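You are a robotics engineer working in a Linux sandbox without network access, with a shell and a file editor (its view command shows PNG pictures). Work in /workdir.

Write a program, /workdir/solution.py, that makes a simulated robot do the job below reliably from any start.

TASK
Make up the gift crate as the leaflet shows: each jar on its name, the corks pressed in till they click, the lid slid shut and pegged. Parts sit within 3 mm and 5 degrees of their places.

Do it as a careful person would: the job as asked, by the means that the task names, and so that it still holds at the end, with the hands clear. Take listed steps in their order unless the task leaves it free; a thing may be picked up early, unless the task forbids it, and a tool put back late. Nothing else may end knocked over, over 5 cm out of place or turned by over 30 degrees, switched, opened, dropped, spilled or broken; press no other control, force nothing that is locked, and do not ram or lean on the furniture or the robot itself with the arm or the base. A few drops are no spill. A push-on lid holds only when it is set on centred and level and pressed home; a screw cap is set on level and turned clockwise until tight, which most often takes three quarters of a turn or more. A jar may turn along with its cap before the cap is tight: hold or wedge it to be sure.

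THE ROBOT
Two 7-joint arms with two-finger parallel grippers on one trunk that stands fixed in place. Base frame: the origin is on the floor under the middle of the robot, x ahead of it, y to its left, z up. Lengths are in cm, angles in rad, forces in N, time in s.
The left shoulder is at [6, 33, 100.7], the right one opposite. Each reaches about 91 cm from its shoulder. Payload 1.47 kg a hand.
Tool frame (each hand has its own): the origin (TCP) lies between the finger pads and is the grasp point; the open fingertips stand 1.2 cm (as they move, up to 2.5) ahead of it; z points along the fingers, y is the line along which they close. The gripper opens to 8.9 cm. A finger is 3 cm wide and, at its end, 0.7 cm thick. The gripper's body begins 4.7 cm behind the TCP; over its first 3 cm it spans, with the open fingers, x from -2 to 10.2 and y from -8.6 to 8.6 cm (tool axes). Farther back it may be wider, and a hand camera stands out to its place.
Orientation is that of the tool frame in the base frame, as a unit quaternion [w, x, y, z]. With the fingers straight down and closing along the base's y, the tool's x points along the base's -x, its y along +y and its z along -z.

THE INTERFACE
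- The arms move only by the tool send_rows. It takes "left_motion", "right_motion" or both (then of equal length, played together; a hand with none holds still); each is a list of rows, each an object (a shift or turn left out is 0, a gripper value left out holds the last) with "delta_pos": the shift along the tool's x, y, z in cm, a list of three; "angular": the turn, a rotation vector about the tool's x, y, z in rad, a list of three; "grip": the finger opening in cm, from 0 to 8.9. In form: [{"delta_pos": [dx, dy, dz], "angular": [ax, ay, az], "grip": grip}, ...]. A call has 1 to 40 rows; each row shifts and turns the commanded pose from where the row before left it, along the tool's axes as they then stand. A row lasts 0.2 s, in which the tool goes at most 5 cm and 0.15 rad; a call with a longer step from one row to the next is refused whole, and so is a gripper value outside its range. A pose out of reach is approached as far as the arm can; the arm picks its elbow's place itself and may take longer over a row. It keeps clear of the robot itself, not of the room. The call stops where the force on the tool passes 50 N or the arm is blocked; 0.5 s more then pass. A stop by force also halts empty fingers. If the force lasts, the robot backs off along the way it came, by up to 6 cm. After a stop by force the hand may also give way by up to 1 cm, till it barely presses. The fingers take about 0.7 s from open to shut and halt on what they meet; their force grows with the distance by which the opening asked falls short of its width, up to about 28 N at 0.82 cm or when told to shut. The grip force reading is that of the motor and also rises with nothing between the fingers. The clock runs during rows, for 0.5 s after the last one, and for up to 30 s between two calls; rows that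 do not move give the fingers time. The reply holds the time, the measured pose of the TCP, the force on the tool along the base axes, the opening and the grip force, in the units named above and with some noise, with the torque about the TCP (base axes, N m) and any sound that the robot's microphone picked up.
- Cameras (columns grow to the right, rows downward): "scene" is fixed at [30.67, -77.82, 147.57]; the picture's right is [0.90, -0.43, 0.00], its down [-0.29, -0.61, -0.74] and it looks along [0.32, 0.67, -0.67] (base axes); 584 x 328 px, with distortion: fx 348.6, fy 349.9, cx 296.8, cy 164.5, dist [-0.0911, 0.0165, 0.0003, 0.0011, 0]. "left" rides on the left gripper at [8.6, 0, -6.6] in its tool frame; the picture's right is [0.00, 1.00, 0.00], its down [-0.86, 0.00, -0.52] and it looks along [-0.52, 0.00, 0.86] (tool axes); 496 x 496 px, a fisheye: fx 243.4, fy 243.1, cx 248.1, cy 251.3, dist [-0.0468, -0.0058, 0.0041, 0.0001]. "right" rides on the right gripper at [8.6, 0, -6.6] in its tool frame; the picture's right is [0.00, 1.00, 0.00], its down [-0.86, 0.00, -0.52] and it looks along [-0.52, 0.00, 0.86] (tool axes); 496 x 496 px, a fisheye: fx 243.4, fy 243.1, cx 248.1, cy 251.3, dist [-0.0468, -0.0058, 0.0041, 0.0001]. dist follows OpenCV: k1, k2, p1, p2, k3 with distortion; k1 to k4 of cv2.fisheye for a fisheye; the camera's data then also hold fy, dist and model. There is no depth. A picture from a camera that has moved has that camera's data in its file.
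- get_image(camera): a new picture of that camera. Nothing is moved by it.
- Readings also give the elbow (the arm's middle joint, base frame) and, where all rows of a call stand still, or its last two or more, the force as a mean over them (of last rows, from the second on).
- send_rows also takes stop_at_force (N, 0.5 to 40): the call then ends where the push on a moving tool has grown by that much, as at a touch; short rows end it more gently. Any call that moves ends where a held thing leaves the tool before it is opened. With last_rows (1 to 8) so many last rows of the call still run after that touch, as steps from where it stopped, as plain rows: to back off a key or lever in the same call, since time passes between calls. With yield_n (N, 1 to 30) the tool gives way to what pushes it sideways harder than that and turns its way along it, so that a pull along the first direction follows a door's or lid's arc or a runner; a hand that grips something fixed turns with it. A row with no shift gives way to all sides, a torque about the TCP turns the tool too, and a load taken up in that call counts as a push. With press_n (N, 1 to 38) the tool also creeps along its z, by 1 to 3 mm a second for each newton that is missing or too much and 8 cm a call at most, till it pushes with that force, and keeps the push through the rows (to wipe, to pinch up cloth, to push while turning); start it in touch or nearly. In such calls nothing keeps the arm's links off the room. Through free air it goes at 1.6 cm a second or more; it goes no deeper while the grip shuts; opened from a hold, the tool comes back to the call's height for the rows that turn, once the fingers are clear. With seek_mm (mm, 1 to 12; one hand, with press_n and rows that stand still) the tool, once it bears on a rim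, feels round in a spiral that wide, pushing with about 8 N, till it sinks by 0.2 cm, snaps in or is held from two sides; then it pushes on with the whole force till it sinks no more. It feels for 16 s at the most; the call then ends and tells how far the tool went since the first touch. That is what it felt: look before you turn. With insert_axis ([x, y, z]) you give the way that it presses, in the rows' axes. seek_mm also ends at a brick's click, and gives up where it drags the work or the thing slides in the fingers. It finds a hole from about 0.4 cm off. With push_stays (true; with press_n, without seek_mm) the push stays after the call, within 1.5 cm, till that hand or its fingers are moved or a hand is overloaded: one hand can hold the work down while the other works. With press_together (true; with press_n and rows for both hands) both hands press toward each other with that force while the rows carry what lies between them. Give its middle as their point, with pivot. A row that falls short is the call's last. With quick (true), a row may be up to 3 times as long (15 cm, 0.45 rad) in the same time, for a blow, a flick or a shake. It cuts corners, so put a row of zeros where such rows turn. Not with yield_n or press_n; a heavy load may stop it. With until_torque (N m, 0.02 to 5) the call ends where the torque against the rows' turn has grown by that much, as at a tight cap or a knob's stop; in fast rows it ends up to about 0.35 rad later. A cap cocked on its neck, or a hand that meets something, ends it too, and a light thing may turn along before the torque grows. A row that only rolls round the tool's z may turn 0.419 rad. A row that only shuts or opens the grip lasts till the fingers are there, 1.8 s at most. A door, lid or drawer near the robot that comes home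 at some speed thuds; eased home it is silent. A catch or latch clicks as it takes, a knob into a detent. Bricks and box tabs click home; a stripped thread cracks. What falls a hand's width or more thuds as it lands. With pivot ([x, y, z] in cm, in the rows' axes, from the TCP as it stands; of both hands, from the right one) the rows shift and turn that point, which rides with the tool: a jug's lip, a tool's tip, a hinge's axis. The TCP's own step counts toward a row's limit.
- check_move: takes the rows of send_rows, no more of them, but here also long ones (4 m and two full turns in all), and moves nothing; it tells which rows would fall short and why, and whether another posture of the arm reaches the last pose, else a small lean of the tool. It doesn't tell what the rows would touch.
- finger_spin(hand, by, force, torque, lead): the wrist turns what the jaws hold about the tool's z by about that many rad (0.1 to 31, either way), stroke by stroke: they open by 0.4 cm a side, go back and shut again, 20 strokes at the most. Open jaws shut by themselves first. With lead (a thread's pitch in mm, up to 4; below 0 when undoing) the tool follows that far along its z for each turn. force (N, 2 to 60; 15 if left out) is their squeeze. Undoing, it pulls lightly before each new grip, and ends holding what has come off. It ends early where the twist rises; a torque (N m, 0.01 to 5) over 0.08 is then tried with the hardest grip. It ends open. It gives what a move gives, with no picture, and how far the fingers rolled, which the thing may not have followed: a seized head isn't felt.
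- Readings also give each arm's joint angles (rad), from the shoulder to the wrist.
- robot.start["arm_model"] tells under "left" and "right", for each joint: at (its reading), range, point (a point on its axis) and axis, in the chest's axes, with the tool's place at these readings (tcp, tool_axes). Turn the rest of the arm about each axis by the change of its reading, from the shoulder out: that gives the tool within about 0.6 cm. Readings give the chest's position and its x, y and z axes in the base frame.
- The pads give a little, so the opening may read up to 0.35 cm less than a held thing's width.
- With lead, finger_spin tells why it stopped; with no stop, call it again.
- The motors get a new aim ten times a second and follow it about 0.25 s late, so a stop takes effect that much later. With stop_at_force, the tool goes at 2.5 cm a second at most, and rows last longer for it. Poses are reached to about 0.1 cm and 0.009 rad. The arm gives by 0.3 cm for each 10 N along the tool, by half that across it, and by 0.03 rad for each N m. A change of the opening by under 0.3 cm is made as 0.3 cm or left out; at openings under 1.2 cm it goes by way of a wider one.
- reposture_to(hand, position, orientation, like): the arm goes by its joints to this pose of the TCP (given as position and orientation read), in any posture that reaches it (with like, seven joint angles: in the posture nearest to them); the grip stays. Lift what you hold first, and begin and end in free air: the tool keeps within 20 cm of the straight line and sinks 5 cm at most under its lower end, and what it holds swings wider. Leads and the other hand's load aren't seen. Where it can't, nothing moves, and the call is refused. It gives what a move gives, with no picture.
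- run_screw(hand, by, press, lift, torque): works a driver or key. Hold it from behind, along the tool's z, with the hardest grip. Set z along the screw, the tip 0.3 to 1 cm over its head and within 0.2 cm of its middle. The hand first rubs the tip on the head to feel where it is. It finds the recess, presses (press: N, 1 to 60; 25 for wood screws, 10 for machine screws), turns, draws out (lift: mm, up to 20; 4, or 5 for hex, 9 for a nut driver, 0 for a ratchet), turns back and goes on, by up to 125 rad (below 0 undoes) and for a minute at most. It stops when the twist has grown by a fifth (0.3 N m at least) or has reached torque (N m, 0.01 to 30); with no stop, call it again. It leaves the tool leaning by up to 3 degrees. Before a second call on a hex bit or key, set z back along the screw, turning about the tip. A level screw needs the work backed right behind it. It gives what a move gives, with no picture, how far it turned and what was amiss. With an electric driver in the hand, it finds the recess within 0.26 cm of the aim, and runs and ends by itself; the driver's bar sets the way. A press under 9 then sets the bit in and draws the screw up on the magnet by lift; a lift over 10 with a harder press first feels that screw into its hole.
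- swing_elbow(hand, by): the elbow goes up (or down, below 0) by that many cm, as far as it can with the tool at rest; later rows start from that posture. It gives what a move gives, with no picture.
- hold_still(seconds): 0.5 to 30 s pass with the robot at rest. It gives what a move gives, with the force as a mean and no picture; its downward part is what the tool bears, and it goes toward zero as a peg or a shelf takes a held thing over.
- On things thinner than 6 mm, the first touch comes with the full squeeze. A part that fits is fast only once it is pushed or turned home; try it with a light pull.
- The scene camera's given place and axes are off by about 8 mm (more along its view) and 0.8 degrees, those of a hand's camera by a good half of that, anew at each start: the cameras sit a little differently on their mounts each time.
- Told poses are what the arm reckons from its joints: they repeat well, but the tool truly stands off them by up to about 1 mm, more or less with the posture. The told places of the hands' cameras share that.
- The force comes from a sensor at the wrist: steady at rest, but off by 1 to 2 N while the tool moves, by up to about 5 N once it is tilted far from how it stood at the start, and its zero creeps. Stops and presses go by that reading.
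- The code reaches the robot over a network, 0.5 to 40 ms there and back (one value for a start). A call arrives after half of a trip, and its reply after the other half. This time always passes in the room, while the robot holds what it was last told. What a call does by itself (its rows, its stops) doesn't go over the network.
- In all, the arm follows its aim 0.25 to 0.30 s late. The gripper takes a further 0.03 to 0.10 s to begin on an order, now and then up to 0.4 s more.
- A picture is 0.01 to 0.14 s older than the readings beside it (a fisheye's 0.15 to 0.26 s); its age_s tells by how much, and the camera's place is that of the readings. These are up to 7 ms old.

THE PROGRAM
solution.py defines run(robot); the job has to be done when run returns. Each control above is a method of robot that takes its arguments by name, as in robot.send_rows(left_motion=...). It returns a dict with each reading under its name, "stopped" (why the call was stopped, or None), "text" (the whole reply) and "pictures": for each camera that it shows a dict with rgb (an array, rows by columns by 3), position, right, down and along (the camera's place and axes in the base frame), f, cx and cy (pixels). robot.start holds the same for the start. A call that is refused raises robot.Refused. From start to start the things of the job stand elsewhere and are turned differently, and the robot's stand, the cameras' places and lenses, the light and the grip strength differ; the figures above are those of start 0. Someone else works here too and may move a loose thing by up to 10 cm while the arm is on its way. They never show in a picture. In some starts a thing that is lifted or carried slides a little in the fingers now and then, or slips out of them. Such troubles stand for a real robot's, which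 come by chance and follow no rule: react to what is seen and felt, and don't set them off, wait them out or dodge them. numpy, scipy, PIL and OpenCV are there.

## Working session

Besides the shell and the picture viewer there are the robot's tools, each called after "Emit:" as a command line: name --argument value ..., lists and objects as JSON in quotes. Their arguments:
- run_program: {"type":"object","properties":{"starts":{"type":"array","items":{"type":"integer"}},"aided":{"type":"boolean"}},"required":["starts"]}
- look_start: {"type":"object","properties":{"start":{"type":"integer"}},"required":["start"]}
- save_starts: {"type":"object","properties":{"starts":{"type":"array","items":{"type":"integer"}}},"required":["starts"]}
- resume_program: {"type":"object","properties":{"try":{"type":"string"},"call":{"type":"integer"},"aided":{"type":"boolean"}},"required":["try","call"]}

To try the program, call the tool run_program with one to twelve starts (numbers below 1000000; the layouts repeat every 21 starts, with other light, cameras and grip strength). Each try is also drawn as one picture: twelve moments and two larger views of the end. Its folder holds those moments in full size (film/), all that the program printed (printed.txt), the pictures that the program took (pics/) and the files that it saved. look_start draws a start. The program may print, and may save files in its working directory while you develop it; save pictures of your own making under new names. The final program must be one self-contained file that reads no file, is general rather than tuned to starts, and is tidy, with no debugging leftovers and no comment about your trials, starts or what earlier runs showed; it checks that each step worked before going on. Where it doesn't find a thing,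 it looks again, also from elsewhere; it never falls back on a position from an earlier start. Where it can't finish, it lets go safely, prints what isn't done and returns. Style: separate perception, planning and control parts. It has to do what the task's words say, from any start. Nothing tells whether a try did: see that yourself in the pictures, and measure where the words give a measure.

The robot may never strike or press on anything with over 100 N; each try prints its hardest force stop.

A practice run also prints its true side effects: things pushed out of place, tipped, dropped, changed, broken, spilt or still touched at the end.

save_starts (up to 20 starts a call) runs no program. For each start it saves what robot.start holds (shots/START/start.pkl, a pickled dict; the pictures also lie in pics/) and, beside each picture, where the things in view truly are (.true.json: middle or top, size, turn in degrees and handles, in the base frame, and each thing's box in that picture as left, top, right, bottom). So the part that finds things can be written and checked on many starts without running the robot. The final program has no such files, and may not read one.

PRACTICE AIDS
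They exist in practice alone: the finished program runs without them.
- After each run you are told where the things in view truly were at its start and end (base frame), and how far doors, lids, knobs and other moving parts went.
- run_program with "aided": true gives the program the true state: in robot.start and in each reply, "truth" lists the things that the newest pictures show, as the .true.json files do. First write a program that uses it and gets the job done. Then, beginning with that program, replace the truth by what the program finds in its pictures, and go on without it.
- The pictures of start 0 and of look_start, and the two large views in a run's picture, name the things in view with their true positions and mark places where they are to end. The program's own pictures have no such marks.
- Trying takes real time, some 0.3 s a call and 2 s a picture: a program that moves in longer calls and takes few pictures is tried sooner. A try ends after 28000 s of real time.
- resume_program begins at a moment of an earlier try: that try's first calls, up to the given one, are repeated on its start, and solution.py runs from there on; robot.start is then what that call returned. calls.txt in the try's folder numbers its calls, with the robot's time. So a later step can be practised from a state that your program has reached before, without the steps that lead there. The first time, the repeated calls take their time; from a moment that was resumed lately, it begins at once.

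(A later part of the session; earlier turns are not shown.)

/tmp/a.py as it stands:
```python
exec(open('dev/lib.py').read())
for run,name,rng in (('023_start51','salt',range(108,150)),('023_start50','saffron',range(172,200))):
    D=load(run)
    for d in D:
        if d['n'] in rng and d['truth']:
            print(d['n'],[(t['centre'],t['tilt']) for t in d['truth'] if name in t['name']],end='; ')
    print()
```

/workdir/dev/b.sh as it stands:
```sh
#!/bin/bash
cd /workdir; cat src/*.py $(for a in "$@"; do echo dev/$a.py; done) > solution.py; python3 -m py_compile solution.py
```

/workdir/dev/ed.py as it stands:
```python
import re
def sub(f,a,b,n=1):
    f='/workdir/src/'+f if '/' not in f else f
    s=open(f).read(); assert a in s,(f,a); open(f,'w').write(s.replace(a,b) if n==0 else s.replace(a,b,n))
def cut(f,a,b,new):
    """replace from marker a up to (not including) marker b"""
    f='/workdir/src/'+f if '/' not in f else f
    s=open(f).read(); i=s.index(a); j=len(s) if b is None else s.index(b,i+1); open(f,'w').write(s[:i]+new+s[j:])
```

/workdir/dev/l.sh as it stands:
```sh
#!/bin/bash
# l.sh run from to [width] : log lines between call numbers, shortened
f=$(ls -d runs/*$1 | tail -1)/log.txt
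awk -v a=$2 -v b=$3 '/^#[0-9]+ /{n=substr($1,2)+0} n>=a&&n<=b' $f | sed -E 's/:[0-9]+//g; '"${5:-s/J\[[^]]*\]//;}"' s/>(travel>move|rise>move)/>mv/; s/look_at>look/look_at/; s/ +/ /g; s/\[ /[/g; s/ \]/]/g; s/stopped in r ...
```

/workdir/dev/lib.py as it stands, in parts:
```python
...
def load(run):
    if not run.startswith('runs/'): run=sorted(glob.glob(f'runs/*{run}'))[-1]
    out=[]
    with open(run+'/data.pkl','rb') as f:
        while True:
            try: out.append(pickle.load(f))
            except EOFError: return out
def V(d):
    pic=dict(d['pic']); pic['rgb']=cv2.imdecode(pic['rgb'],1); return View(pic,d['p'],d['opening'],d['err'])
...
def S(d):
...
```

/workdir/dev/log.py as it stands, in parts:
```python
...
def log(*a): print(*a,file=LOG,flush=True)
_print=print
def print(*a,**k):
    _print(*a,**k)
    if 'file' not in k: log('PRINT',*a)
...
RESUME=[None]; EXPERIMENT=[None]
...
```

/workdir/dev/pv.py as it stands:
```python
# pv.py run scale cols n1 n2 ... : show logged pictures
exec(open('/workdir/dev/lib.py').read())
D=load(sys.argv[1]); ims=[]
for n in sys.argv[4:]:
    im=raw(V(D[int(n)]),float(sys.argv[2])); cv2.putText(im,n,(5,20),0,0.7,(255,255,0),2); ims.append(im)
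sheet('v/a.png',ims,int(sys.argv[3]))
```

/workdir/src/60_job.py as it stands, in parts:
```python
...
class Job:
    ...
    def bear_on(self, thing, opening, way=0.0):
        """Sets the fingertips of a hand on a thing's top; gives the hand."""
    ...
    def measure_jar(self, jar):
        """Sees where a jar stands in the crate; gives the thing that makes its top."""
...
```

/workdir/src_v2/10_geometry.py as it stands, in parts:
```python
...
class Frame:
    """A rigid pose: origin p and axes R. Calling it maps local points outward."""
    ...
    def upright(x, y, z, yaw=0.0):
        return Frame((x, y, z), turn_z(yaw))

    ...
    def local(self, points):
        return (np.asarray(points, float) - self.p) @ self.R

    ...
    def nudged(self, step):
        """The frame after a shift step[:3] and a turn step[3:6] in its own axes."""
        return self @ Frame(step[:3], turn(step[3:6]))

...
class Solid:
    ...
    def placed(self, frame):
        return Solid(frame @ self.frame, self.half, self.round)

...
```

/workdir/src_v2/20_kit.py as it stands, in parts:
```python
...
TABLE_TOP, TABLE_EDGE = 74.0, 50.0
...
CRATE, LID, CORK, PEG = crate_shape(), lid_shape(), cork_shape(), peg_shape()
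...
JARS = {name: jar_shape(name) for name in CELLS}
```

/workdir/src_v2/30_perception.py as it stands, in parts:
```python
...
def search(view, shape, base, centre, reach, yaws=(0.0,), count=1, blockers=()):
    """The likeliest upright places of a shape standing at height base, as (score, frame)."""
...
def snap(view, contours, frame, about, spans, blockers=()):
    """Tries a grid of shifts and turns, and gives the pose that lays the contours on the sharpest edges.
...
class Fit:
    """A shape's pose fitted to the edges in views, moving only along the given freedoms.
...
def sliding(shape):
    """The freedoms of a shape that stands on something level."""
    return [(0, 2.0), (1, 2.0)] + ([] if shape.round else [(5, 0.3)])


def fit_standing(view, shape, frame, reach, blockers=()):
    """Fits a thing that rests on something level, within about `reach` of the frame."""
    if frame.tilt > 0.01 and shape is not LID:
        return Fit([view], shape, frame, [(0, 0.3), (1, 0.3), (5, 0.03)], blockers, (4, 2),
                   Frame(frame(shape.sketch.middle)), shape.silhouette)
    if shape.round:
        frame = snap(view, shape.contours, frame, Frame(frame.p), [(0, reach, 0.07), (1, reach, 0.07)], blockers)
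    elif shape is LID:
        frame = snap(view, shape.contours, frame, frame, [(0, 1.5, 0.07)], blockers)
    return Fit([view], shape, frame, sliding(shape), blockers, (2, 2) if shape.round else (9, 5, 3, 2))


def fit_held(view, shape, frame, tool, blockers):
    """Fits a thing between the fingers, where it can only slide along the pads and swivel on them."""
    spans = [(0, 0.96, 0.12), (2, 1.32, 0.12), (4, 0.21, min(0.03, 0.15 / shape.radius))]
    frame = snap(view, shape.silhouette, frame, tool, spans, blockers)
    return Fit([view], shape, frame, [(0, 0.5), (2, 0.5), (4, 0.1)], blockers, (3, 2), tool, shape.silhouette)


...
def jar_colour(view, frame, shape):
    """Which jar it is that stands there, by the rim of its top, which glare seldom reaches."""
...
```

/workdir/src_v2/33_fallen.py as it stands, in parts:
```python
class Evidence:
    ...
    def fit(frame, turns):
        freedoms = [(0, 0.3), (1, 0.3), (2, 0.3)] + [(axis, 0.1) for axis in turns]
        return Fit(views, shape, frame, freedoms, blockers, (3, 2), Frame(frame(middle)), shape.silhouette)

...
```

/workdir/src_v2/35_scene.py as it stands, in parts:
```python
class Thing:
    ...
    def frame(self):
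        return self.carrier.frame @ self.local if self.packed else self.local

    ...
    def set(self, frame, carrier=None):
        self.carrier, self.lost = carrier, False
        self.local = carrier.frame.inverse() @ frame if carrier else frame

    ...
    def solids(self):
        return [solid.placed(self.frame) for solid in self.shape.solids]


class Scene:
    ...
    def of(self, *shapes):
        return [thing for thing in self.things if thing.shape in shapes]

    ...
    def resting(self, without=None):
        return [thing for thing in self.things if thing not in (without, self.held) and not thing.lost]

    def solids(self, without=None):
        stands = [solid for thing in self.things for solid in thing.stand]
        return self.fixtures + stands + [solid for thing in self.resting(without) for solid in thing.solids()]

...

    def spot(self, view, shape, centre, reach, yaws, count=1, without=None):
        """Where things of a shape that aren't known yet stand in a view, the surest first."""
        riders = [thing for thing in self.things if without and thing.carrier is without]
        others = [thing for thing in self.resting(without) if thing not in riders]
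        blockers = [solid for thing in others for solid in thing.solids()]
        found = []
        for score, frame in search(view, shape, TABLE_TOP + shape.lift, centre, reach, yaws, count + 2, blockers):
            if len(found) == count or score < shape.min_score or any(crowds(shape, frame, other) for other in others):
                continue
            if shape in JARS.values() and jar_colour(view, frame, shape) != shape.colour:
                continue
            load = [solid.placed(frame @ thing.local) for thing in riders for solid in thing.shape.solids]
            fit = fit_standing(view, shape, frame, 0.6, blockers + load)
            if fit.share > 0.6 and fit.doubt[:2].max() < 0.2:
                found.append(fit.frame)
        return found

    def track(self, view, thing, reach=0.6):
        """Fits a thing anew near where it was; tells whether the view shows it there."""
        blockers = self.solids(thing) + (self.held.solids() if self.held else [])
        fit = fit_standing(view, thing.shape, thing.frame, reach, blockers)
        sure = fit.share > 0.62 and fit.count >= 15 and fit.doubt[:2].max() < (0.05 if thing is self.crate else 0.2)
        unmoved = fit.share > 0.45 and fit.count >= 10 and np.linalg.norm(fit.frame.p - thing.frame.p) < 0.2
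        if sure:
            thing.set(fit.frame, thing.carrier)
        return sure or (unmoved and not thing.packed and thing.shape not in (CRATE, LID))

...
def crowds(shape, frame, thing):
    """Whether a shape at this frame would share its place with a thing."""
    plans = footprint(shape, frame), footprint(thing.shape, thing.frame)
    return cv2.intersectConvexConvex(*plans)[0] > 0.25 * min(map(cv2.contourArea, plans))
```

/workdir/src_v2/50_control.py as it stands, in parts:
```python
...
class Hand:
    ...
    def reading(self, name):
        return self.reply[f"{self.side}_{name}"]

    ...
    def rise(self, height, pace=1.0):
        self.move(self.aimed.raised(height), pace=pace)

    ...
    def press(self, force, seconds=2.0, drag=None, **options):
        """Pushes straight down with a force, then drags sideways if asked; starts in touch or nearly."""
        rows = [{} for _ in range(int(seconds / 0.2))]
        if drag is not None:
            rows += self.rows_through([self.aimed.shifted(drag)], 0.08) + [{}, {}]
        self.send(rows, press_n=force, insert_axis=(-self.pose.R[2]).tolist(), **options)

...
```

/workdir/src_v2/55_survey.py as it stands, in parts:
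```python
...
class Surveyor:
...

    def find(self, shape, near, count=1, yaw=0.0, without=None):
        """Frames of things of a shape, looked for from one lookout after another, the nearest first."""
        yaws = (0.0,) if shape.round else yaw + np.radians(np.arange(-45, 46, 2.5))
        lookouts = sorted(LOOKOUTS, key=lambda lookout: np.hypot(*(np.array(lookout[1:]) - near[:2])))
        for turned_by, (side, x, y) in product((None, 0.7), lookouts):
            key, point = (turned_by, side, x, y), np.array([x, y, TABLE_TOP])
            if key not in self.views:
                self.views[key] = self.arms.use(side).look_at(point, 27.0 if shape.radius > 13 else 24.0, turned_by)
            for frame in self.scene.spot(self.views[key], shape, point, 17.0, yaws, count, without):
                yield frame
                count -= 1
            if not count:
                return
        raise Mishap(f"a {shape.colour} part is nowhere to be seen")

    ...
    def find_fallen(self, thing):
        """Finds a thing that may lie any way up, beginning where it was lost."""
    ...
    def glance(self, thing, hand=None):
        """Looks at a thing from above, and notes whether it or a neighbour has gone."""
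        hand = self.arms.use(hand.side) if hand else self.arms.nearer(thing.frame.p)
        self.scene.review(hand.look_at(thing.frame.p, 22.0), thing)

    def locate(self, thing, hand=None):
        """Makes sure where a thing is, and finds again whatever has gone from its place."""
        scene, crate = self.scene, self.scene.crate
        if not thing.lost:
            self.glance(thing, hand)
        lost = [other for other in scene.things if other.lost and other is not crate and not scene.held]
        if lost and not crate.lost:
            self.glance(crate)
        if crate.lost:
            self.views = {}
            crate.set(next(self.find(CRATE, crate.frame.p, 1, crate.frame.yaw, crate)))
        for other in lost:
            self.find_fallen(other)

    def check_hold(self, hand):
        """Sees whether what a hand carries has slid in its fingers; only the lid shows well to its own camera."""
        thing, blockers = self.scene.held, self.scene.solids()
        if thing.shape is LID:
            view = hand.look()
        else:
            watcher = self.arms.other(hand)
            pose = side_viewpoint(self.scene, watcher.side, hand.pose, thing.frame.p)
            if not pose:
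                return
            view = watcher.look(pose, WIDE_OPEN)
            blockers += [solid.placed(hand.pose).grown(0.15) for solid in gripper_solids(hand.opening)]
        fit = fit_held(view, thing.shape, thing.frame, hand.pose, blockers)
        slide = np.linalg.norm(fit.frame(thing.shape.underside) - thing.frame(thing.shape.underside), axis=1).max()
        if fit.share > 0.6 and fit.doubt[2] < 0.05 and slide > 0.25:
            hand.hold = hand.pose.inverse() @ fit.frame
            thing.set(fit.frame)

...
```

```bash
cd /workdir; export OMP_NUM_THREADS=1; cat > dev/t_crate.py <<'P'
# finder test for the (loaded) crate: views from above, prior displaced
exec(open('/workdir/dev/lib.py').read())
rng=np.random.default_rng(int(sys.argv[1])); N=bad=0; t0=time.time()
for run in sys.argv[2:]:
    D=load(run); C=[]
    for d in D:
        T=[t for t in d['truth'] or [] if t['name']=='gift crate']
        if T and not d['hold'] and ('glance' in d['where'] or 'find' in d['where'] and 'fallen' not in d['where']) and T[0]['centre'][2]<77.9:
            e=V(d).eye.p if abs(d['p'][1]-T[0]['centre'][1])<12 and abs(d['p'][0]+8-T[0]['centre'][0])<10 else None
            if e is not None and len(d['things'])>3: C.append((d,T[0]))
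    for k in np.unique(np.linspace(0,len(C)-1,6).astype(int)):
        d,t=C[k]; sc=S(d); v=V(d); true=Frame.upright(*t['centre'][:2],74,np.radians(t['yaw']))@Frame((-0.4,0,0))
        sc.crate.set(Frame.upright(*(true.p[:2]+rng.uniform(-5,5,2)),74,true.yaw+rng.uniform(-.15,.15))); sc.crate.lost=True
        f=sc.spot(v,CRATE,np.r_[true.p[:2]+rng.uniform(-5,5,2),74],17.0,sc.crate.frame.yaw+np.radians(np.arange(-45,46,2.5)),1,sc.crate)
        N+=1; e=f and np.linalg.norm(f[0].p-true.p)
        if not f or e>0.25:
            bad+=1; s=search(v,CRATE,74,true.p,17.0,true.yaw+np.radians(np.arange(-45,46,2.5)),1)
            print(run,d['n'],'packed',sum(x.packed for x in sc.things),'lost',sum(x.lost for x in sc.things)-1,'err',e,'search',[(round(a,2),true.local(b.p)[:2].round(1),round(np.degrees(b.yaw-true.yaw))) for a,b in s])
print(bad,'of',N,'%.0fs'%(time.time()-t0))
P
(python3 dev/t_crate.py 0 026_start6{3,4,5,6,7,8} 027_start80 > v/o1.txt &  python3 dev/t_crate.py 1 026_start69 026_start7{0,1,2,3,4} 027_start75 > v/o2.txt; wait); cat v/o1.txt v/o2.txt
```

```text
026_start68 50 packed 4 lost 0 err 0.27421711969958396 search [(0.58, array([-0.3,  0.3]), 0)]
026_start68 132 packed 17 lost 0 err 0.2639315846993843 search [(0.61, array([0.3, 0.3]), 0)]
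026_start69 50 packed 4 lost 0 err [] search [(0.47, array([-0.9,  0.3]), 0)]
1 of 41 31sTraceback (most recent call last):
  File "/workdir/dev/t_crate.py", line 13, in <module>
    sc.crate.set(Frame.upright(*(true.p[:2]+rng.uniform(-5,5,2)),74,true.yaw+rng.uniform(-.15,.15))); sc.crate.lost=True
    ^^^^^^^^^^^^
AttributeError: 'NoneType' object has no attribute 'set'
```

```bash
cd /workdir; export OMP_NUM_THREADS=1; python3 - <<'P'
exec(open('dev/ed.py').read())
cut('30_perception.py','    if shape.round:\n        frame = snap(view, shape.contours, frame, Frame(frame.p)','def fit_held','''    if shape.round:
        frame = snap(view, shape.contours, frame, Frame(frame.p), [(0, reach, 0.07), (1, reach, 0.07)], blockers)
        return Fit([view], shape, frame, sliding(shape), blockers, (2, 2))
    starts = [frame]
    if shape in (CRATE, LID):    # their long sides fit as well when they are off lengthwise
        slid = snap(view, shape.contours, frame, frame, [(0, 2.1, 0.07)], blockers)
        starts = [slid] if np.linalg.norm(slid.p - frame.p) < 0.2 else [frame, slid]
    return max((Fit([view], shape, start, sliding(shape), blockers) for start in starts), key=lambda fit: fit.count)


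''')
P
sed -i "s/if e is not None and len(d\['things'\])>3/if e is not None and len(d['things'])>3 and d['things'][0][0]=='crate'/; s/linspace(0,len(C)-1,6)/linspace(0,len(C)-1,12)/; s/e>0.25/e>0.3/" dev/t_crate.py
(python3 dev/t_crate.py 0 026_start6{3,4,5,6,7,8} 027_start80 > v/o1.txt &  python3 dev/t_crate.py 1 026_start69 026_start7{0,1,2,3,4} 027_start75 > v/o2.txt; wait); cat v/o1.txt v/o2.txt
python3 - <<'P'
exec(open('/workdir/dev/lib.py').read())
D=load('027_start80')
for n in (83,91,92,96):
    d=D[n]; sc=S(d); v=V(d); print(n,[ (t['centre'],t['yaw']) for t in d['truth'] if 'crate' in t['name']],sc.crate.frame.p,sc.track(v,sc.crate),sc.crate.frame((0.4,0,0)),[f((0.4,0,0)) for f in sc.spot(v,CRATE,np.array([70,-5,74.]),17.0,sc.crate.frame.yaw+np.radians(np.arange(-45,46,2.5)),1,sc.crate)])
P
```

```text
026_start68 87 packed 10 lost 0 err [] search [(0.55, array([-0.3, -0.3]), 0)]
027_start80 91 packed 7 lost 1 err [] search [(0.65, array([-0.9,  0.2]), 0)]
027_start80 112 packed 7 lost 1 err [] search [(0.68, array([-0.3,  0.3]), 0)]
3 of 60 60s
0 of 54 50s
83 [([70.0, -4.8, 77.7], -94.0)] [69.692 -6.154 74.   ] True [69.877 -4.947 74.   ] [array([69.875, -4.946, 74.   ])]
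91 [([70.0, -3.1, 77.7], -96.0)] [69.899 -4.509 74.   ] True [69.956 -3.207 74.   ] [array([69.954, -3.204, 74.   ])]
92 [([70.0, -3.1, 77.7], -96.0)] [69.899 -4.509 74.   ] True [69.92  -3.193 74.   ] [array([69.918, -3.19 , 74.   ])]
96 [([70.0, -3.1, 77.7], -96.0)] [69.899 -4.509 74.   ] True [70.001 -3.164 74.   ] [array([70.   , -3.163, 74.   ])]
```

```bash
cd /workdir; export OMP_NUM_THREADS=1; cat > dev/t_crate2.py <<'P'
exec(open('/workdir/dev/lib.py').read())
rng=np.random.default_rng(0)
for run,n in (('026_start68',87),('027_start80',91),('027_start80',112),('026_start69',50),('026_start70',122)):
    d=load(run)[n]; sc=S(d); v=V(d); t=[t for t in d['truth'] if t['name']=='gift crate'][0]; true=Frame.upright(*t['centre'][:2],74,np.radians(t['yaw']))@Frame((-0.4,0,0))
    out=[]; t0=time.time()
    for k in range(12):
        f=true.nudged(np.r_[rng.uniform(-1.5,1.5),rng.uniform(-.5,.5),0,0,0,rng.uniform(-.03,.03)]); sc.crate.set(f)
        fit=fit_standing(v,CRATE,f,0.6,sc.solids(sc.crate)); out.append('%.2f/%.2f'%(fit.share,np.linalg.norm(fit.frame.p-true.p)))
    print(n,*out,'%.1fs'%((time.time()-t0)/12))
P
python3 dev/t_crate2.py; python3 - <<'P'
exec(open('dev/ed.py').read())
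sub('30_perception.py','''    if shape in (CRATE, LID):    # their long sides fit as well when they are off lengthwise
        slid = snap(view, shape.contours, frame, frame, [(0, 2.1, 0.07)], blockers)
''','''    if shape in (CRATE, LID):    # they have edges side by side, which a fit from too far off mistakes for each other
        slid = snap(view, shape.contours, frame, frame, [(1, 0.7, 0.07), (5, 0.04, 0.008)], blockers)
        slid = snap(view, shape.contours, slid, slid, [(0, 2.1, 0.07)], blockers)
''')
P
python3 dev/t_crate2.py
```

```text
87 0.98/0.06 0.98/0.06 0.98/0.06 0.98/0.05 0.98/0.05 0.98/0.06 0.98/0.06 0.98/0.06 0.98/0.06 0.98/0.05 0.98/0.06 0.98/0.06 0.5s
91 0.96/0.12 0.96/0.12 0.96/0.12 0.96/0.12 0.96/0.11 0.96/0.11 0.96/0.11 0.96/0.12 0.96/0.12 0.96/0.12 0.96/0.11 0.96/0.12 0.5s
112 0.97/0.15 0.97/0.15 0.96/0.15 0.97/0.15 0.97/0.15 0.96/0.15 0.96/0.15 0.97/0.15 0.96/0.15 0.97/0.15 0.97/0.15 0.97/0.15 0.4s
50 0.99/0.05 0.99/0.05 0.99/0.04 0.99/0.05 0.99/0.05 0.99/0.05 0.99/0.04 0.99/0.05 0.99/0.04 0.99/0.05 0.99/0.04 0.99/0.05 0.5s
122 0.00/0.50 0.00/0.97 0.00/1.48 0.00/0.51 0.00/1.38 0.00/1.33 0.00/0.48 0.00/0.62 0.00/1.14 0.00/1.50 0.00/1.18 0.00/1.44 0.2s
87 0.98/0.06 0.98/0.06 0.98/0.06 0.98/0.05 0.98/0.05 0.98/0.06 0.98/0.06 0.98/0.06 0.98/0.06 0.98/0.05 0.98/0.06 0.98/0.06 0.5s
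91 0.96/0.12 0.96/0.12 0.96/0.12 0.96/0.12 0.96/0.11 0.96/0.11 0.96/0.11 0.96/0.12 0.96/0.12 0.96/0.12 0.96/0.11 0.96/0.11 0.5s
112 0.97/0.15 0.97/0.15 0.96/0.15 0.97/0.15 0.97/0.15 0.96/0.15 0.96/0.15 0.97/0.15 0.96/0.15 0.97/0.15 0.97/0.15 0.97/0.15 0.5s
50 0.99/0.05 0.99/0.05 0.99/0.04 0.99/0.05 0.99/0.05 0.99/0.05 0.99/0.04 0.99/0.05 0.99/0.04 0.99/0.05 0.99/0.04 0.99/0.05 0.6s
122 0.00/0.50 0.00/0.97 0.00/1.48 0.00/0.51 0.00/1.38 0.00/1.33 0.00/0.48 0.00/0.62 0.00/1.14 0.00/1.50 0.00/1.18 0.00/1.44 0.2s
```

```bash
cd /workdir; export OMP_NUM_THREADS=1; python3 - <<'P'
exec(open('dev/ed.py').read())
sub('30_perception.py','''    if shape in (CRATE, LID):    # they have edges side by side, which a fit from too far off mistakes for each other
        slid = snap(view, shape.contours, frame, frame, [(1, 0.7, 0.07), (5, 0.04, 0.008)], blockers)
        slid = snap(view, shape.contours, slid, slid, [(0, 2.1, 0.07)], blockers)
''','''    if shape in (CRATE, LID):    # their long sides fit just as well when they are off lengthwise
        slid = snap(view, shape.contours, frame, frame, [(0, 2.1, 0.07)], blockers)
''')
P
cat > dev/t_crate3.py <<'P'
exec(open('/workdir/dev/lib.py').read())
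rng=np.random.default_rng(0)
_fs=fit_standing
def fit_standing(v,s,f,*a):
    r=_fs(v,s,f,*a); L.append((true.local(f.p)[:2].round(1),round(np.degrees(f.yaw-true.yaw),1),round(r.share,2),true.local(r.frame.p)[:2].round(1))); return r
for run,n in (('026_start68',87),('027_start80',91),('027_start80',112)):
    d=load(run)[n]; sc=S(d); v=V(d); t=[t for t in d['truth'] if t['name']=='gift crate'][0]; true=Frame.upright(*t['centre'][:2],74,np.radians(t['yaw']))@Frame((-0.4,0,0))
    for k in range(10):
        L=[]; sc.crate.set(Frame.upright(*(true.p[:2]+rng.uniform(-5,5,2)),74,true.yaw+rng.uniform(-.15,.15))); sc.crate.lost=True
        f=sc.spot(v,CRATE,np.r_[true.p[:2]+rng.uniform(-5,5,2),74],17.0,sc.crate.frame.yaw+np.radians(np.arange(-45,46,2.5)),1,sc.crate)
        if not f: print(n,L)
P
python3 dev/t_crate3.py
```

```text
87 []
87 []
87 []
87 []
87 []
87 []
87 []
87 []
87 []
87 []
91 []
91 []
91 []
91 []
91 []
91 []
91 []
91 []
112 []
```

```bash
cd /workdir; export OMP_NUM_THREADS=1; python3 - <<'P'
exec(open('dev/ed.py').read())
cut('35_scene.py','    def spot(self','    def track(','''    def spot(self, view, shape, centre, reach, yaws, count=1):
        """Where things of a shape that are lost or not known yet stand in a view, the surest first."""
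        riders = [thing for thing in self.resting() if thing.packed and thing.carrier.lost]
        others = [thing for thing in self.resting() if thing not in riders]
        blockers = [solid for thing in others for solid in thing.solids()]
        found = []
        for score, frame in search(view, shape, TABLE_TOP + shape.lift, centre, reach, yaws, count + 2, blockers):
            if len(found) == count or score < shape.min_score:
                break
            if shape is not CRATE and any(crowds(shape, frame, other) for other in others):
                continue
            if shape in JARS.values() and jar_colour(view, frame, shape) != shape.colour:
                continue
            load = [solid.placed(frame @ thing.local) for thing in riders for solid in thing.shape.solids]
            fit = fit_standing(view, shape, frame, 0.6, blockers + load)
            if fit.share > 0.6 and fit.doubt[:2].max() < 0.2:
                found.append(fit.frame)
        return found

    def lose_around_crate(self):
        """Loose things in the crate or in its way can't be counted on to have stayed when it has moved."""
        for thing in self.resting(self.crate):
            thing.lost = not thing.packed and crowds(CRATE, self.crate.frame, thing)

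''')
sub('55_survey.py','def find(self, shape, near, count=1, yaw=0.0, without=None):','def find(self, shape, near, count=1, yaw=0.0):')
sub('55_survey.py','point, 17.0, yaws, count, without)','point, 17.0, yaws, count)')
cut('55_survey.py','        lost = [other for other in scene.things if other.lost and','    def check_hold','''        if not crate.lost and not scene.held and any(other.lost for other in scene.things):
            self.glance(crate)
        if crate.lost:
            self.views = {}
            scene.lose_around_crate()
            crate.set(next(self.find(CRATE, crate.frame.p, 1, crate.frame.yaw)))
            scene.lose_around_crate()
        for other in scene.things:
            if other.lost and not scene.held:
                self.find_fallen(other)

''')
P
sed -i 's/,1,sc.crate)/,1)/' dev/t_crate3.py dev/t_crate.py; sed -i 's/sc.crate.lost=True/sc.crate.lost=True; sc.lose_around_crate()/' dev/t_crate3.py dev/t_crate.py; python3 dev/t_crate3.py; grep -n "\.find(\|\.spot(" src/*.py dev/log.py
```

```text
src/55_survey.py:22:            for frame in self.scene.spot(self.views[key], shape, point, 17.0, yaws, count):
src/55_survey.py:71:            crate.set(next(self.find(CRATE, crate.frame.p, 1, crate.frame.yaw)))
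src/55_survey.py:136:            for frame in self.find(shape, near, count, yaw):
```

```bash
cd /workdir; dev/l.sh 027_start77 395 520 170 | grep -v 'PIC\|head_for>move\|^ *fit' | cut -c1-180 | head -50
```

```text
 find_anywhere score 0.22 [69.03 6.03 76.7] tilt 90 10.5s
FOUND salt jar pic 94 [69.03 6.03 76.7] crate [-9.91 -2.9 2.7] tilt 90 true 90 err [-0.07 -0.07 -0]
 plan_taking None of 360 0.0s
 plan_pinches 0 0.6s
 plan_handover None 0.0s
 plan_pinches 0 0.5s
 plan_pinches 0 0.6s
 plan_pinches 0 0.5s
 plan_pinches 0 0.5s
 plan_pinches 0 0.5s
 plan_pinches 0 0.5s
 plan_pinches 0 0.5s
 plan_pinches 0 0.5s
 plan_pinches 0 0.5s
 plan_pinches 0 0.5s
 plan_pinches 60 left c1.9 w4.2/5.6 [2.67 0 2.1] z[-1 0 -0] y[0 0 1] 0.6s
 plan_shove [0 -3.25 0] 6.0s
 plan_press left c0.0 ln0 y-15 (array([0 , -3.25, 0]),) 0.0s
#409 903s l shove>bear_on>creep p[69.08 6.09 82] a[-15 0 0] F[-0.1 0.3 0.1] w0.0 g22.5 
#410 906s l shove>bear_on>creep p[69.1 6.09 81.17] a[-15 0 0] F[-0.1 0.2 0.5] w0.0 g22.1 TOUCH
#411 914s l retrieve>shove>press p[69.08 3.21 80.57] a[-15 0 0] F[-0.8 0.5 2.2] w0.0 g22.8 
#412 917s l retrieve>shove>press p[69.08 2.85 80.6] a[-15 0 0] F[0.5 1.5 3.6] w0.0 g22.5 
#413 919s l shove>mv p[69.04 2.68 83.36] a[-15 0 0] F[0 0.2 -0.2] w0.0 g22.5 
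 find_anywhere score 0.09 [69.45 5.89 76.99] tilt 79 11.7s
 find_anywhere score 0.27 [69.68 6.01 76.7] tilt 90 11.0s
 find_anywhere score 0.22 [69.64 6.08 76.7] tilt 90 11.0s
FOUND salt jar pic 108 [69.64 6.08 76.7] crate [-10.03 -2.3 2.7] tilt 90 true 90 err [-0.16 -0.02 -0]
 plan_taking None of 360 0.0s
 plan_pinches 0 0.5s
 plan_handover None 0.0s
 plan_pinches 0 0.5s
 plan_pinches 0 0.5s
 plan_pinches 0 0.5s
 plan_pinches 0 0.5s
 plan_pinches 0 0.5s
 plan_pinches 0 0.5s
 plan_pinches 0 0.5s
 plan_pinches 0 0.5s
 plan_pinches 0 0.5s
 plan_pinches 0 0.5s
 plan_pinches 0 0.5s
 plan_pinches 0 0.5s
 plan_pinches 0 0.5s
 plan_pinches 4 left c3.7 w4.2/4.9 [3.92 0 2.1] z[-1 0 -0] y[0 0 1] 0.5s
 plan_shove [-1.47 -1.47 0] 7.3s
 plan_press left c0.0 ln0 y-15 (array([-1.47, -1.47, 0]),) 0.0s
#445 1031s l shove>bear_on>creep p[69.62 6.07 81.93] a[-15 0 0] F[-0.2 -0.1 0.1] w0.0 g23.0 
#446 1034s l shove>bear_on>creep p[69.69 6.09 81.16] a[-15 0 0] F[-0.3 0.1 0.7] w0.0 g22.8 TOUCH
#447 1042s l retrieve>shove>press p[68.21 4.59 81.19] a[-15 0 0] F[0.3 0.9 4.7] w0.0 g22.5 
#448 1044s l shove>mv p[68.08 4.48 84.02] a[-15 0 0] F[-0.2 0.1 0] w0.0 g22.8 
```

```bash
cd /workdir; grep -E 'FOUND salt|plan_shove|plan_press|shove>press' runs/027_start77/log.txt | sed -n '8,50p' | sed -E 's/J\[[^]]*\]//; s/ +/ /g; s/pack_jar.*press:[0-9]+//' | cut -c1-130; rm -f v/a.png; python3 dev/pv.py 027_start77 0.8 4 94 108 113 118
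```

```text
 plan_press right c0.4 ln10 y0 (array([-0.75, -0.69, 0. ]),) 0.0s
 plan_press right c0.4 ln10 y0 (array([-0.73, -0.67, 0. ]),) 0.0s
 plan_press right c0.4 ln10 y0 (array([-0.23, -0.2 , 0. ]),) 0.0s
 plan_press right c0.4 ln10 y0 (array([-0.32, -0.26, 0. ]),) 0.0s
 plan_press right c0.4 ln10 y0 (array([-0.45, -0.38, 0. ]),) 0.0s
 plan_press right c0.4 ln10 y0 (array([-0.46, -0.44, 0. ]),) 0.0s
FOUND salt jar pic 94 [69.03 6.03 76.7 ] crate [-9.91 -2.9 2.7 ] tilt 90 true 90 err [-0.07 -0.07 -0. ]
 plan_shove [-0. -3.25 0. ] 6.0s
 plan_press left c0.0 ln0 y-15 (array([-0. , -3.25, 0. ]),) 0.0s
FOUND salt jar pic 108 [69.64 6.08 76.7 ] crate [-10.03 -2.3 2.7 ] tilt 90 true 90 err [-0.16 -0.02 -0. ]
 plan_shove [-1.47 -1.47 0. ] 7.3s
 plan_press left c0.0 ln0 y-15 (array([-1.47, -1.47, 0. ]),) 0.0s
FOUND salt jar pic 113 [69.04 6.32 76.7 ] crate [-10.23 -2.9 2.7 ] tilt 90 true 90 err [-0.06 0.02 -0. ]
 plan_shove [-0. -1. 0.] 4.0s
 plan_press left c0.0 ln0 y-15 (array([-0., -1., 0.]),) 0.0s
FOUND salt jar pic 118 [69.17 6.36 76.7 ] crate [-10.3 -2.81 2.7 ] tilt 90 true 90 err [-0.03 -0.04 -0. ]
 plan_shove [-0. -1. 0.] 3.3s
 plan_press left c0.0 ln0 y-15 (array([-0., -1., 0.]),) 0.0s
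FOUND salt jar pic 183 [ 87.35 -26.89 77.28] crate [21.22 18.27 3.28] tilt 133 true 90 err [ 18.15 -33.39 0.58]
 plan_shove [-0.46 0.46 0. ] 2.9s
 plan_press None 0.1s
FOUND salt jar pic 237 [ 87.36 -26.9 77.27] crate [21.26 18.25 3.27] tilt 135 true 90 err [ 18.16 -33.4 0.57]
 plan_shove [-0.65 0. 0. ] 3.4s
 plan_press None 0.1s
FOUND salt jar pic 295 [69.16 6.48 76.7 ] crate [-10.4 -2.82 2.7 ] tilt 90 true 90 err [-0.04 -0.02 -0. ]
 plan_shove [-0. -2.08 0. ] 3.7s
 plan_press left c0.0 ln0 y-15 (array([-0. , -2.08, 0. ]),) 0.0s
FOUND salt jar pic 300 [69.05 6.34 76.7 ] crate [-10.25 -2.99 2.7 ] tilt 90 true 90 err [-0.05 0.04 -0. ]
 plan_shove [-0. -1. 0.] 3.1s
 plan_press left c0.0 ln0 y-15 (array([-0., -1., 0.]),) 0.0s
FOUND salt jar pic 305 [69.21 6.39 76.7 ] crate [-10.28 -2.78 2.7 ] tilt 90 true 90 err [ 0.01 -0.01 -0. ]
 plan_shove [-0. -1. 0.] 4.4s
 plan_press left c0.0 ln0 y-15 (array([-0., -1., 0.]),) 0.1s
FOUND salt jar pic 338 [69.18 6.43 76.7 ] crate [-10.37 -2.83 2.7 ] tilt 90 true 90 err [-0.02 0.03 -0. ]
 plan_shove [-0. -2.08 0. ] 3.1s
 plan_press left c0.0 ln0 y-15 (array([-0. , -2.08, 0. ]),) 0.0s
FOUND salt jar pic 351 [69.16 6.11 76.7 ] crate [-10.05 -2.79 2.7 ] tilt 90 true 90 err [-0.04 0.01 -0. ]
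 plan_shove [-0. -1. 0.] 5.0s
 plan_press left c0.0 ln0 y-15 (array([-0., -1., 0.]),) 0.0s
FOUND salt jar pic 356 [69.18 6.19 76.7 ] crate [-10.14 -2.78 2.7 ] tilt 90 true 90 err [-0.02 -0.01 -0. ]
 plan_shove [-0. -1. 0.] 3.8s
 plan_press left c0.0 ln0 y-15 (array([-0., -1., 0.]),) 0.0s
FOUND salt jar pic 362 [69.19 6.22 76.7 ] crate [-10.23 -2.8 2.7 ] tilt 90 true 90 err [-0.01 0.02 -0. ]
```

View /workdir/v/a.png

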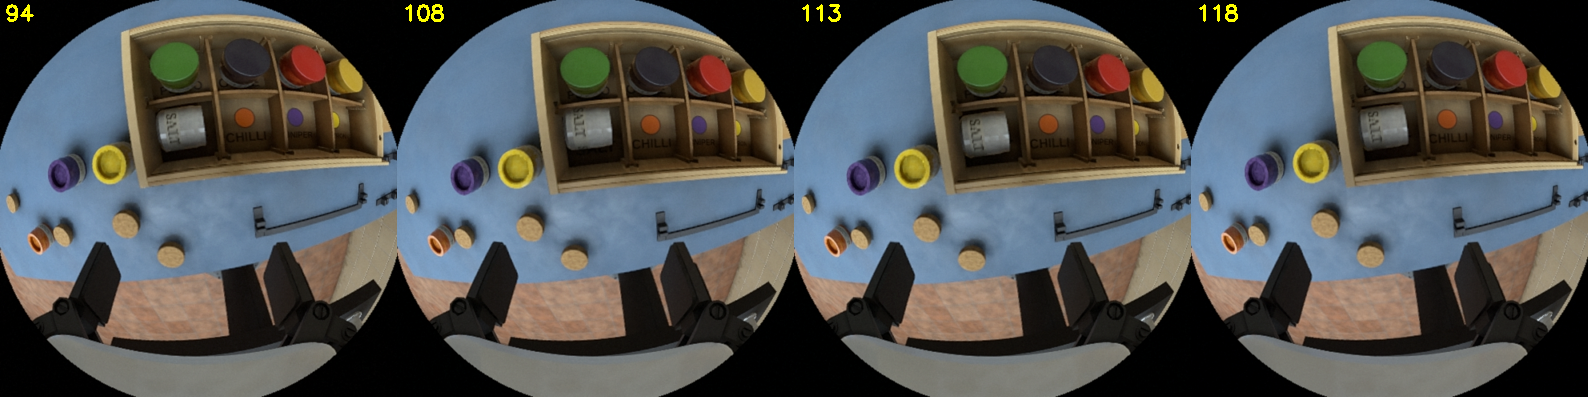

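```bash
cd /workdir; cat > dev/drags.py <<'P'
import re,glob,sys,numpy as np
np.set_printoptions(precision=2,suppress=True)
R=[]
for f in sorted(sum([glob.glob(f'/workdir/runs/{a}*/log.txt') for a in sys.argv[1:]],[])):
    L=open(f).read().split('\n'); step=''
    for i,l in enumerate(L):
        if l.startswith('STEP'): step=l
        m=re.match(r'   plan_press (\w+) c\S+ ln(\d+) y(\S+) \(array\(\[(.*?)\]',l)
        if m and 'centre_jar' in ''.join(L[i+1:i+4]):
            way=np.array([float(x) for x in m[4].split(',')])[:2]
            b=[x for x in L[i-4:i] if re.match(r'   fit (?!wood)',x)]; a=[x for x in L[i:i+22] if re.match(r'   fit (?!wood)',x)]; p=[x for x in L[i:i+12] if '>press' in x]
            if not a or not p: continue
            mv=np.array([float(x) for x in re.search(r'moved \[(.*?)\]',a[0])[1].split()])[:2]; F=np.array([float(x) for x in re.search(r'F\[(.*?)\]',p[-1])[1].split()])
            n=np.linalg.norm(way); R.append((a[0].split()[1],m[1][0],int(m[2]),n,mv@way/n,abs(np.cross([*mv,0],[*way,0])[2])/n,np.hypot(*F[:2]),F[2],f[14:25]))
import collections
G=collections.defaultdict(list)
for r in R: G[r[0],r[1]].append(r)
for k,v in sorted(G.items()):
    A=np.array([r[2:8] for r in v]); lag=A[:,1]-A[:,2]
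    print(k,len(v),'lean',A[:,0].mean().round(),'way %.2f lag %.2f+-%.2f max %.2f side %.2f Fl %.1f Fz %.1f'%(A[:,1].mean(),lag.mean(),lag.std(),lag.max(),A[:,3].mean(),A[:,4].mean(),A[:,5].mean()))
for r in R:
    if r[3]-r[4]>0.35: print(*[round(x,2) if isinstance(x,float) else x for x in r])
P
python3 dev/drags.py 026 027
```

```text
('chilli2', 'r') 1 lean 0.0 way 0.23 lag 0.25+-0.00 max 0.25 side 0.04 Fl 0.2 Fz 3.6
('cork2', 'l') 11 lean 0.0 way 0.29 lag 0.28+-0.04 max 0.35 side 0.01 Fl 1.8 Fz 3.8
('cork2', 'r') 27 lean 0.0 way 0.42 lag 0.41+-0.27 max 1.33 side 0.02 Fl 1.4 Fz 3.9
('honey2', 'r') 17 lean 7.0 way 0.38 lag 0.37+-0.16 max 0.80 side 0.02 Fl 1.9 Fz 4.3
('juniper2', 'r') 5 lean 0.0 way 0.45 lag 0.40+-0.40 max 1.19 side 0.02 Fl 1.7 Fz 3.9
('olive2', 'l') 3 lean 20.0 way 0.32 lag 0.33+-0.07 max 0.43 side 0.02 Fl 2.2 Fz 3.8
('olive2', 'r') 4 lean 15.0 way 0.29 lag 0.28+-0.03 max 0.32 side 0.02 Fl 1.4 Fz 3.9
('pepper2', 'r') 10 lean 12.0 way 0.87 lag 0.86+-0.51 max 1.74 side 0.02 Fl 1.7 Fz 4.1
('pesto2', 'l') 23 lean 13.0 way 0.70 lag 0.70+-0.21 max 0.96 side 0.03 Fl 1.9 Fz 3.9
('pesto2', 'r') 1 lean 15.0 way 0.91 lag 0.92+-0.00 max 0.92 side 0.02 Fl 1.6 Fz 4.6
('saffron2', 'r') 3 lean 0.0 way 0.52 lag 0.51+-0.28 max 0.88 side 0.02 Fl 1.7 Fz 3.7
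('salt2', 'l') 7 lean 0.0 way 0.43 lag 0.43+-0.20 max 0.85 side 0.03 Fl 1.8 Fz 4.0
pesto2 l 15 0.84 0.02 0.06 1.93 3.8 026_start63
pesto2 l 10 0.47 -0.02 0.06 1.33 3.2 026_start63
cork2 r 0 0.37 0.01 0.04 1.75 3.8 026_start63
pesto2 l 10 0.91 0.02 0.03 2.16 3.8 026_start64
pesto2 l 10 0.55 -0.02 0.0 2.18 4.2 026_start64
cork2 r 0 0.45 0.02 0.0 0.82 4.3 026_start64
cork2 r 0 0.53 0.04 0.0 1.21 4.6 026_start64
cork2 r 0 0.64 0.01 0.05 1.35 3.9 026_start64
pesto2 l 15 0.92 0.04 0.02 3.14 4.2 026_start65
pesto2 l 10 0.42 -0.01 0.04 2.31 3.6 026_start65
olive2 l 20 0.4 -0.03 0.03 2.28 3.9 026_start65
cork2 r 0 0.44 0.01 0.0 1.8 4.5 026_start65
pesto2 l 15 0.92 -0.0 0.05 1.12 3.8 026_start66
pesto2 l 10 0.51 0.01 0.02 1.62 3.8 026_start66
salt2 l 0 0.88 0.03 0.03 1.81 3.7 026_start66
salt2 l 0 0.37 -0.01 0.05 1.77 4.7 026_start66
honey2 r 10 0.39 0.01 0.03 1.7 4.5 026_start67
salt2 l 0 0.54 -0.04 0.02 0.78 4.6 026_start68
cork2 r 0 0.45 0.0 0.04 0.85 3.9 026_start69
pesto2 l 10 0.85 0.04 0.0 0.51 3.8 026_start70
pesto2 l 15 0.94 -0.02 0.01 2.16 3.5 026_start71
pesto2 l 15 0.88 -0.03 0.03 1.9 3.6 026_start72
pesto2 l 10 0.59 0.02 0.02 2.31 4.4 026_start72
saffron2 r 0 0.86 -0.02 0.02 1.79 3.3 026_start72
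saffron2 r 0 0.41 0.01 0.02 2.09 3.9 026_start72
pesto2 l 10 0.91 -0.01 0.03 2.33 4.1 026_start73
pesto2 l 20 0.61 -0.0 0.02 2.39 4.1 026_start73
pesto2 l 10 0.88 -0.02 0.04 0.64 4.6 027_start75
pesto2 l 10 0.84 -0.03 0.0 2.12 3.9 027_start76
pesto2 l 10 0.43 -0.04 0.03 1.97 3.7 027_start76
honey2 r 0 0.81 0.0 0.01 1.92 4.7 027_start76
cork2 r 0 0.39 -0.01 0.03 0.73 3.9 027_start76
pesto2 l 15 0.88 -0.01 0.04 2.18 4.0 027_start77
pesto2 l 20 0.47 0.01 0.02 2.1 3.5 027_start77
pepper2 r 20 1.29 -0.03 0.01 1.9 4.4 027_start77
pepper2 r 20 1.75 0.0 0.04 1.5 4.0 027_start77
pepper2 r 10 1.48 -0.02 0.01 1.65 3.9 027_start77
pepper2 r 10 1.02 0.0 0.04 1.9 4.4 027_start77
pepper2 r 10 0.99 0.0 0.03 1.3 4.1 027_start77
pepper2 r 10 0.41 0.0 0.0 1.79 4.3 027_start77
pepper2 r 10 0.59 0.02 0.01 1.92 3.9 027_start77
pepper2 r 10 0.64 0.02 0.01 1.92 3.9 027_start77
pesto2 r 15 0.91 -0.0 0.02 1.61 4.6 027_start78
pesto2 l 20 0.63 -0.02 0.04 0.81 3.8 027_start78
honey2 r 5 0.55 -0.02 0.0 2.64 5.3 027_start78
honey2 r 5 0.61 0.03 0.02 2.31 4.4 027_start78
honey2 r 5 0.57 0.02 0.0 1.99 4.7 027_start78
cork2 r 5 1.36 0.03 0.02 1.9 4.7 027_start78
cork2 r 0 1.28 0.04 0.02 1.6 3.7 027_start78
cork2 r 0 0.64 0.01 0.03 2.12 3.7 027_start78
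juniper2 r 0 1.22 0.03 0.03 0.72 4.0 027_start78
pesto2 l 15 0.94 0.04 0.05 2.1 3.9 027_start80
pesto2 l 15 0.48 0.0 0.0 2.3 3.4 027_start80
honey2 r 10 0.35 -0.0 0.03 1.06 3.4 027_start81
salt2 l 0 0.42 0.02 0.02 2.01 3.1 027_start81
cork2 r 0 0.39 0.02 0.04 0.73 3.2 027_start81
```

```bash
cd /workdir; python3 - <<'P'
exec(open('dev/ed.py').read())
sub('/workdir/dev/drags.py',"mv=np.array([float(x) for x in re.search(r'moved \\[(.*?)\\]',a[0])[1].split()])[:2];","P=lambda s:np.array([float(x) for x in re.search(r'\\[(.*?)\\]',s)[1].split()])[:2]; mv=P(a[0])-P(b[-1]);")
sub('/workdir/dev/drags.py',"if not a or not p","if not a or not p or not b")
sub('/workdir/dev/drags.py',"r[3]-r[4]>0.35","r[3]-r[4]>0.5")
P
python3 dev/drags.py 026 027
```

```text
('chilli2', 'r') 1 lean 0.0 way 0.23 lag 0.11+-0.00 max 0.11 side 0.04 Fl 0.2 Fz 3.6
('cork2', 'l') 11 lean 0.0 way 0.29 lag 0.20+-0.05 max 0.28 side 0.03 Fl 1.8 Fz 3.8
('cork2', 'r') 27 lean 0.0 way 0.42 lag 0.31+-0.18 max 0.98 side 0.03 Fl 1.4 Fz 3.9
('honey2', 'r') 17 lean 7.0 way 0.38 lag 0.25+-0.14 max 0.56 side 0.04 Fl 1.9 Fz 4.3
('juniper2', 'r') 5 lean 0.0 way 0.45 lag 0.09+-0.08 max 0.22 side 0.06 Fl 1.7 Fz 3.9
('olive2', 'l') 3 lean 20.0 way 0.32 lag 0.26+-0.08 max 0.34 side 0.02 Fl 2.2 Fz 3.8
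('olive2', 'r') 4 lean 15.0 way 0.29 lag 0.22+-0.05 max 0.30 side 0.03 Fl 1.4 Fz 3.9
('pepper2', 'r') 10 lean 12.0 way 0.87 lag 0.75+-0.44 max 1.52 side 0.03 Fl 1.7 Fz 4.1
('pesto2', 'l') 23 lean 13.0 way 0.70 lag 0.30+-0.08 max 0.43 side 0.03 Fl 1.9 Fz 3.9
('pesto2', 'r') 1 lean 15.0 way 0.91 lag 0.33+-0.00 max 0.33 side 0.10 Fl 1.6 Fz 4.6
('saffron2', 'r') 3 lean 0.0 way 0.52 lag 0.22+-0.07 max 0.27 side 0.08 Fl 1.7 Fz 3.7
('salt2', 'l') 7 lean 0.0 way 0.43 lag 0.16+-0.10 max 0.29 side 0.04 Fl 1.8 Fz 4.0
cork2 r 0 0.53 -0.01 0.01 1.21 4.6 026_start64
pepper2 r 20 1.29 -0.14 0.07 1.9 4.4 027_start77
pepper2 r 20 1.75 0.23 0.05 1.5 4.0 027_start77
pepper2 r 10 1.48 0.49 0.02 1.65 3.9 027_start77
pepper2 r 10 1.02 0.01 0.02 1.9 4.4 027_start77
pepper2 r 10 0.99 0.4 0.0 1.3 4.1 027_start77
pepper2 r 10 0.59 0.0 0.04 1.92 3.9 027_start77
honey2 r 5 0.61 0.05 0.01 2.31 4.4 027_start78
cork2 r 5 1.36 0.38 0.03 1.9 4.7 027_start78
cork2 r 0 1.28 0.67 0.04 1.6 3.7 027_start78
```

```bash
cd /workdir; cat dev/rs.py; grep STEP runs/027_start77/log.txt | sed -n '14,24p'; cat > dev/rs.py <<'P'
RESUME[0]=('027_start77',327)
def ex(job):
    jar=job.scene.of(JARS['pepper'])[0]; top=job.measure_jar(jar); s=1
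    for force in (4,8,12,18):
        for w in ((0.6,0,0),(0,0.6,0),(-0.6,0,0),(0,-0.6,0)):
            way=job.crate.frame.R@np.array(w,float); a=jar.local.p.copy(); c=job.crate.frame.p.copy()
            hand=job.bear_on(top,2.4,way); hand.press(force,1.0,way); F=np.array(hand.reading('wrist_force')); hand.rise(3.0)
            job.measure_jar(jar); _print(force,w[:2],'moved',(jar.local.p-a)[:2],'F %.1f %.1f'%(np.hypot(*F[:2]),F[2]),'crate %.2f'%np.linalg.norm(job.crate.frame.p-c))
EXPERIMENT[0]=ex
P
dev/b.sh log rs
```

```text
RESUME[0]=('023_start51',234)
def ex(job):
    jar=job.scene.of(JARS['pesto'])[0]
    for end,depth in ((0,0.0),(0,-0.2),(0,-0.4),(0,-0.6),(1,-1.1),(1,-1.35),(1,-1.55)):
      try:
        job.eyes.find_fallen(jar); h=job.arms.use('left')
        yaw=wrap(heading(jar.frame.R[:,2])+end*np.pi/2,np.pi); w=5.3 if end else 2*np.sqrt(2.1**2-depth**2)
        pose=tool_at(jar.middle-UP*depth,tool_axes(yaw),w)
        h.travel(pose.raised(4),w+0.8); h.creep(pose,5); h.grip(0); a=h.opening; z=h.pose.p[2]-pose.p[2]
        log('RESULT',end,depth,round(w,2),a,round(z,2),h.reading('wrist_force')[2])
        h.rise(1.0,0.5); b=h.opening; f=h.reading('wrist_force')[2]
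        h.send([{}]*25); c=h.opening
        log('RESULT    ',b,f,c,h.reading('wrist_force')[2])
        h.creep(pose,4); h.grip(w+1); h.rise(4)
      except Mishap as m: log('RESULT   ',m); h.rise(4)
EXPERIMENT[0]=ex
STEP 12 the olive jar after call 196
STEP 13 the olive jar after call 244
STEP 14 the pepper jar after call 266
STEP 14 the pepper jar after call 276
STEP 15 the pepper jar after call 287
STEP 15 the pepper jar after call 327
STEP 16 the honey jar after call 362
STEP 17 the honey jar after call 379
STEP 18 the salt jar after call 382
STEP 18 the salt jar after call 393
STEP 18 the salt jar after call 622
```

Emit:
resume_program --try "027_start77" --call 327 --aided true

```text
start 77: the program ran to its end; ended at 984 s after 129 calls; force stops 0; side effects: none; picture: runs/028_start77/film.png
truly, at the start (base frame, cm): gift crate middle [70.9, -4.4, 77.7], turned -95.0 degrees; long divider middle [55.6, -10.1, 76.2], turned -91.0 degrees; short divider middle [57.1, -27.2, 76.2], turned 4.0 degrees; short divider middle [57.4, -31.6, 76.2], turned 4.0 degrees; short divider middle [57.7, -36.0, 76.2], turned 4.0 degrees; pesto jar middle [83.4, 23.9, 76.6], turned -71.0 degrees; olive jar middle [76.1, 28.8, 76.6], turned -88.0 degrees; pepper jar middle [75.1, 21.4, 76.6], turned -79.0 degrees; honey jar middle [76.9, 13.9, 76.6], turned -92.0 degrees; salt jar middle [78.8, 35.4, 76.1], turned -65.0 degrees; chilli jar middle [67.8, 29.5, 76.1], turned -66.0 degrees; juniper jar middle [68.5, 21.5, 76.1], turned -98.0 degrees; saffron jar middle [67.6, 14.0, 76.1], turned -85.0 degrees; sliding lid middle [73.5, -38.9, 75.0], turned -85.0 degrees; lid peg middle [54.1, -45.7, 76.6], turned -90.0 degrees; lid peg middle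 [58.1, -45.7, 76.6], turned -90.0 degrees
truly, at the end (base frame, cm): gift crate middle [73.4, -3.6, 77.7], turned -92.0 degrees; long divider middle [73.4, -3.3, 76.4], turned -92.0 degrees; short divider middle [73.2, -9.6, 76.4], turned -2.0 degrees; short divider middle [73.5, -3.2, 76.4], turned -2.0 degrees; short divider middle [73.7, 3.2, 76.4], turned -2.0 degrees; pesto jar middle [77.1, 6.2, 77.2], turned -73.0 degrees; olive jar middle [76.7, -0.1, 77.2], turned -97.0 degrees; pepper jar middle [77.5, -6.5, 77.2], turned -108.0 degrees; honey jar middle [76.9, 13.9, 76.6], turned -92.0 degrees; salt jar middle [78.8, 35.4, 76.1], turned -65.0 degrees; chilli jar middle [60.4, 33.9, 76.1], turned -60.0 degrees; juniper jar middle [68.5, 21.5, 76.1], turned -98.0 degrees; saffron jar middle [67.6, 14.0, 76.1], turned -85.0 degrees; sliding lid middle [73.5, -38.9, 75.0], turned -85.0 degrees; lid peg middle [54.1, -45.7, 76.6], turned -90.0 degrees; lid peg middle [58.1, -45.7, 76.6], turned -90.0 degrees
4 (0.6, 0) moved [ 0.32 -0.06] F 2.2 3.9 crate 0.04
4 (0, 0.6) moved [-0.02  0.53] F 1.9 3.4 crate 0.02
4 (-0.6, 0) moved [-0.34  0.12] F 2.1 4.2 crate 0.02
4 (0, -0.6) moved [-0.05 -0.04] F 1.2 4.6 crate 0.04
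8 (0.6, 0) moved [0.33 0.01] F 3.3 7.2 crate 0.07
8 (0, 0.6) moved [-0.12  0.41] F 3.9 8.3 crate 0.07
8 (-0.6, 0) moved [-0.15 -0.03] F 2.8 7.4 crate 0.26
8 (0, -0.6) moved [-0.    0.02] F 1.6 8.2 crate 0.02
12 (0.6, 0) moved [ 0.25 -0.04] F 3.5 12.2 crate 0.14
12 (0, 0.6) moved [0.   0.01] F 4.9 11.9 crate 0.51
12 (-0.6, 0) moved [-0.04  0.04] F 1.9 11.2 crate 0.42
12 (0, -0.6) moved [-0.14 -0.03] F 2.1 12.0 crate 0.07
18 (0.6, 0) moved [ 0.17 -0.11] F 3.4 17.2 crate 0.19
18 (0, 0.6) moved [-0.07  0.08] F 6.8 18.0 crate 0.53
18 (-0.6, 0) moved [-0.02  0.05] F 2.4 17.0 crate 0.28
18 (0, -0.6) moved [-0.12 -0.08] F 2.9 17.7 crate 0.25
VERDICT jars 8 max 35.22 lid,pegs [35.7  1.3  1. ] [ 43.1 -17.8   2.6] [ 43.  -13.8   2.6]
cpu 10 pics 17 calls 455
```

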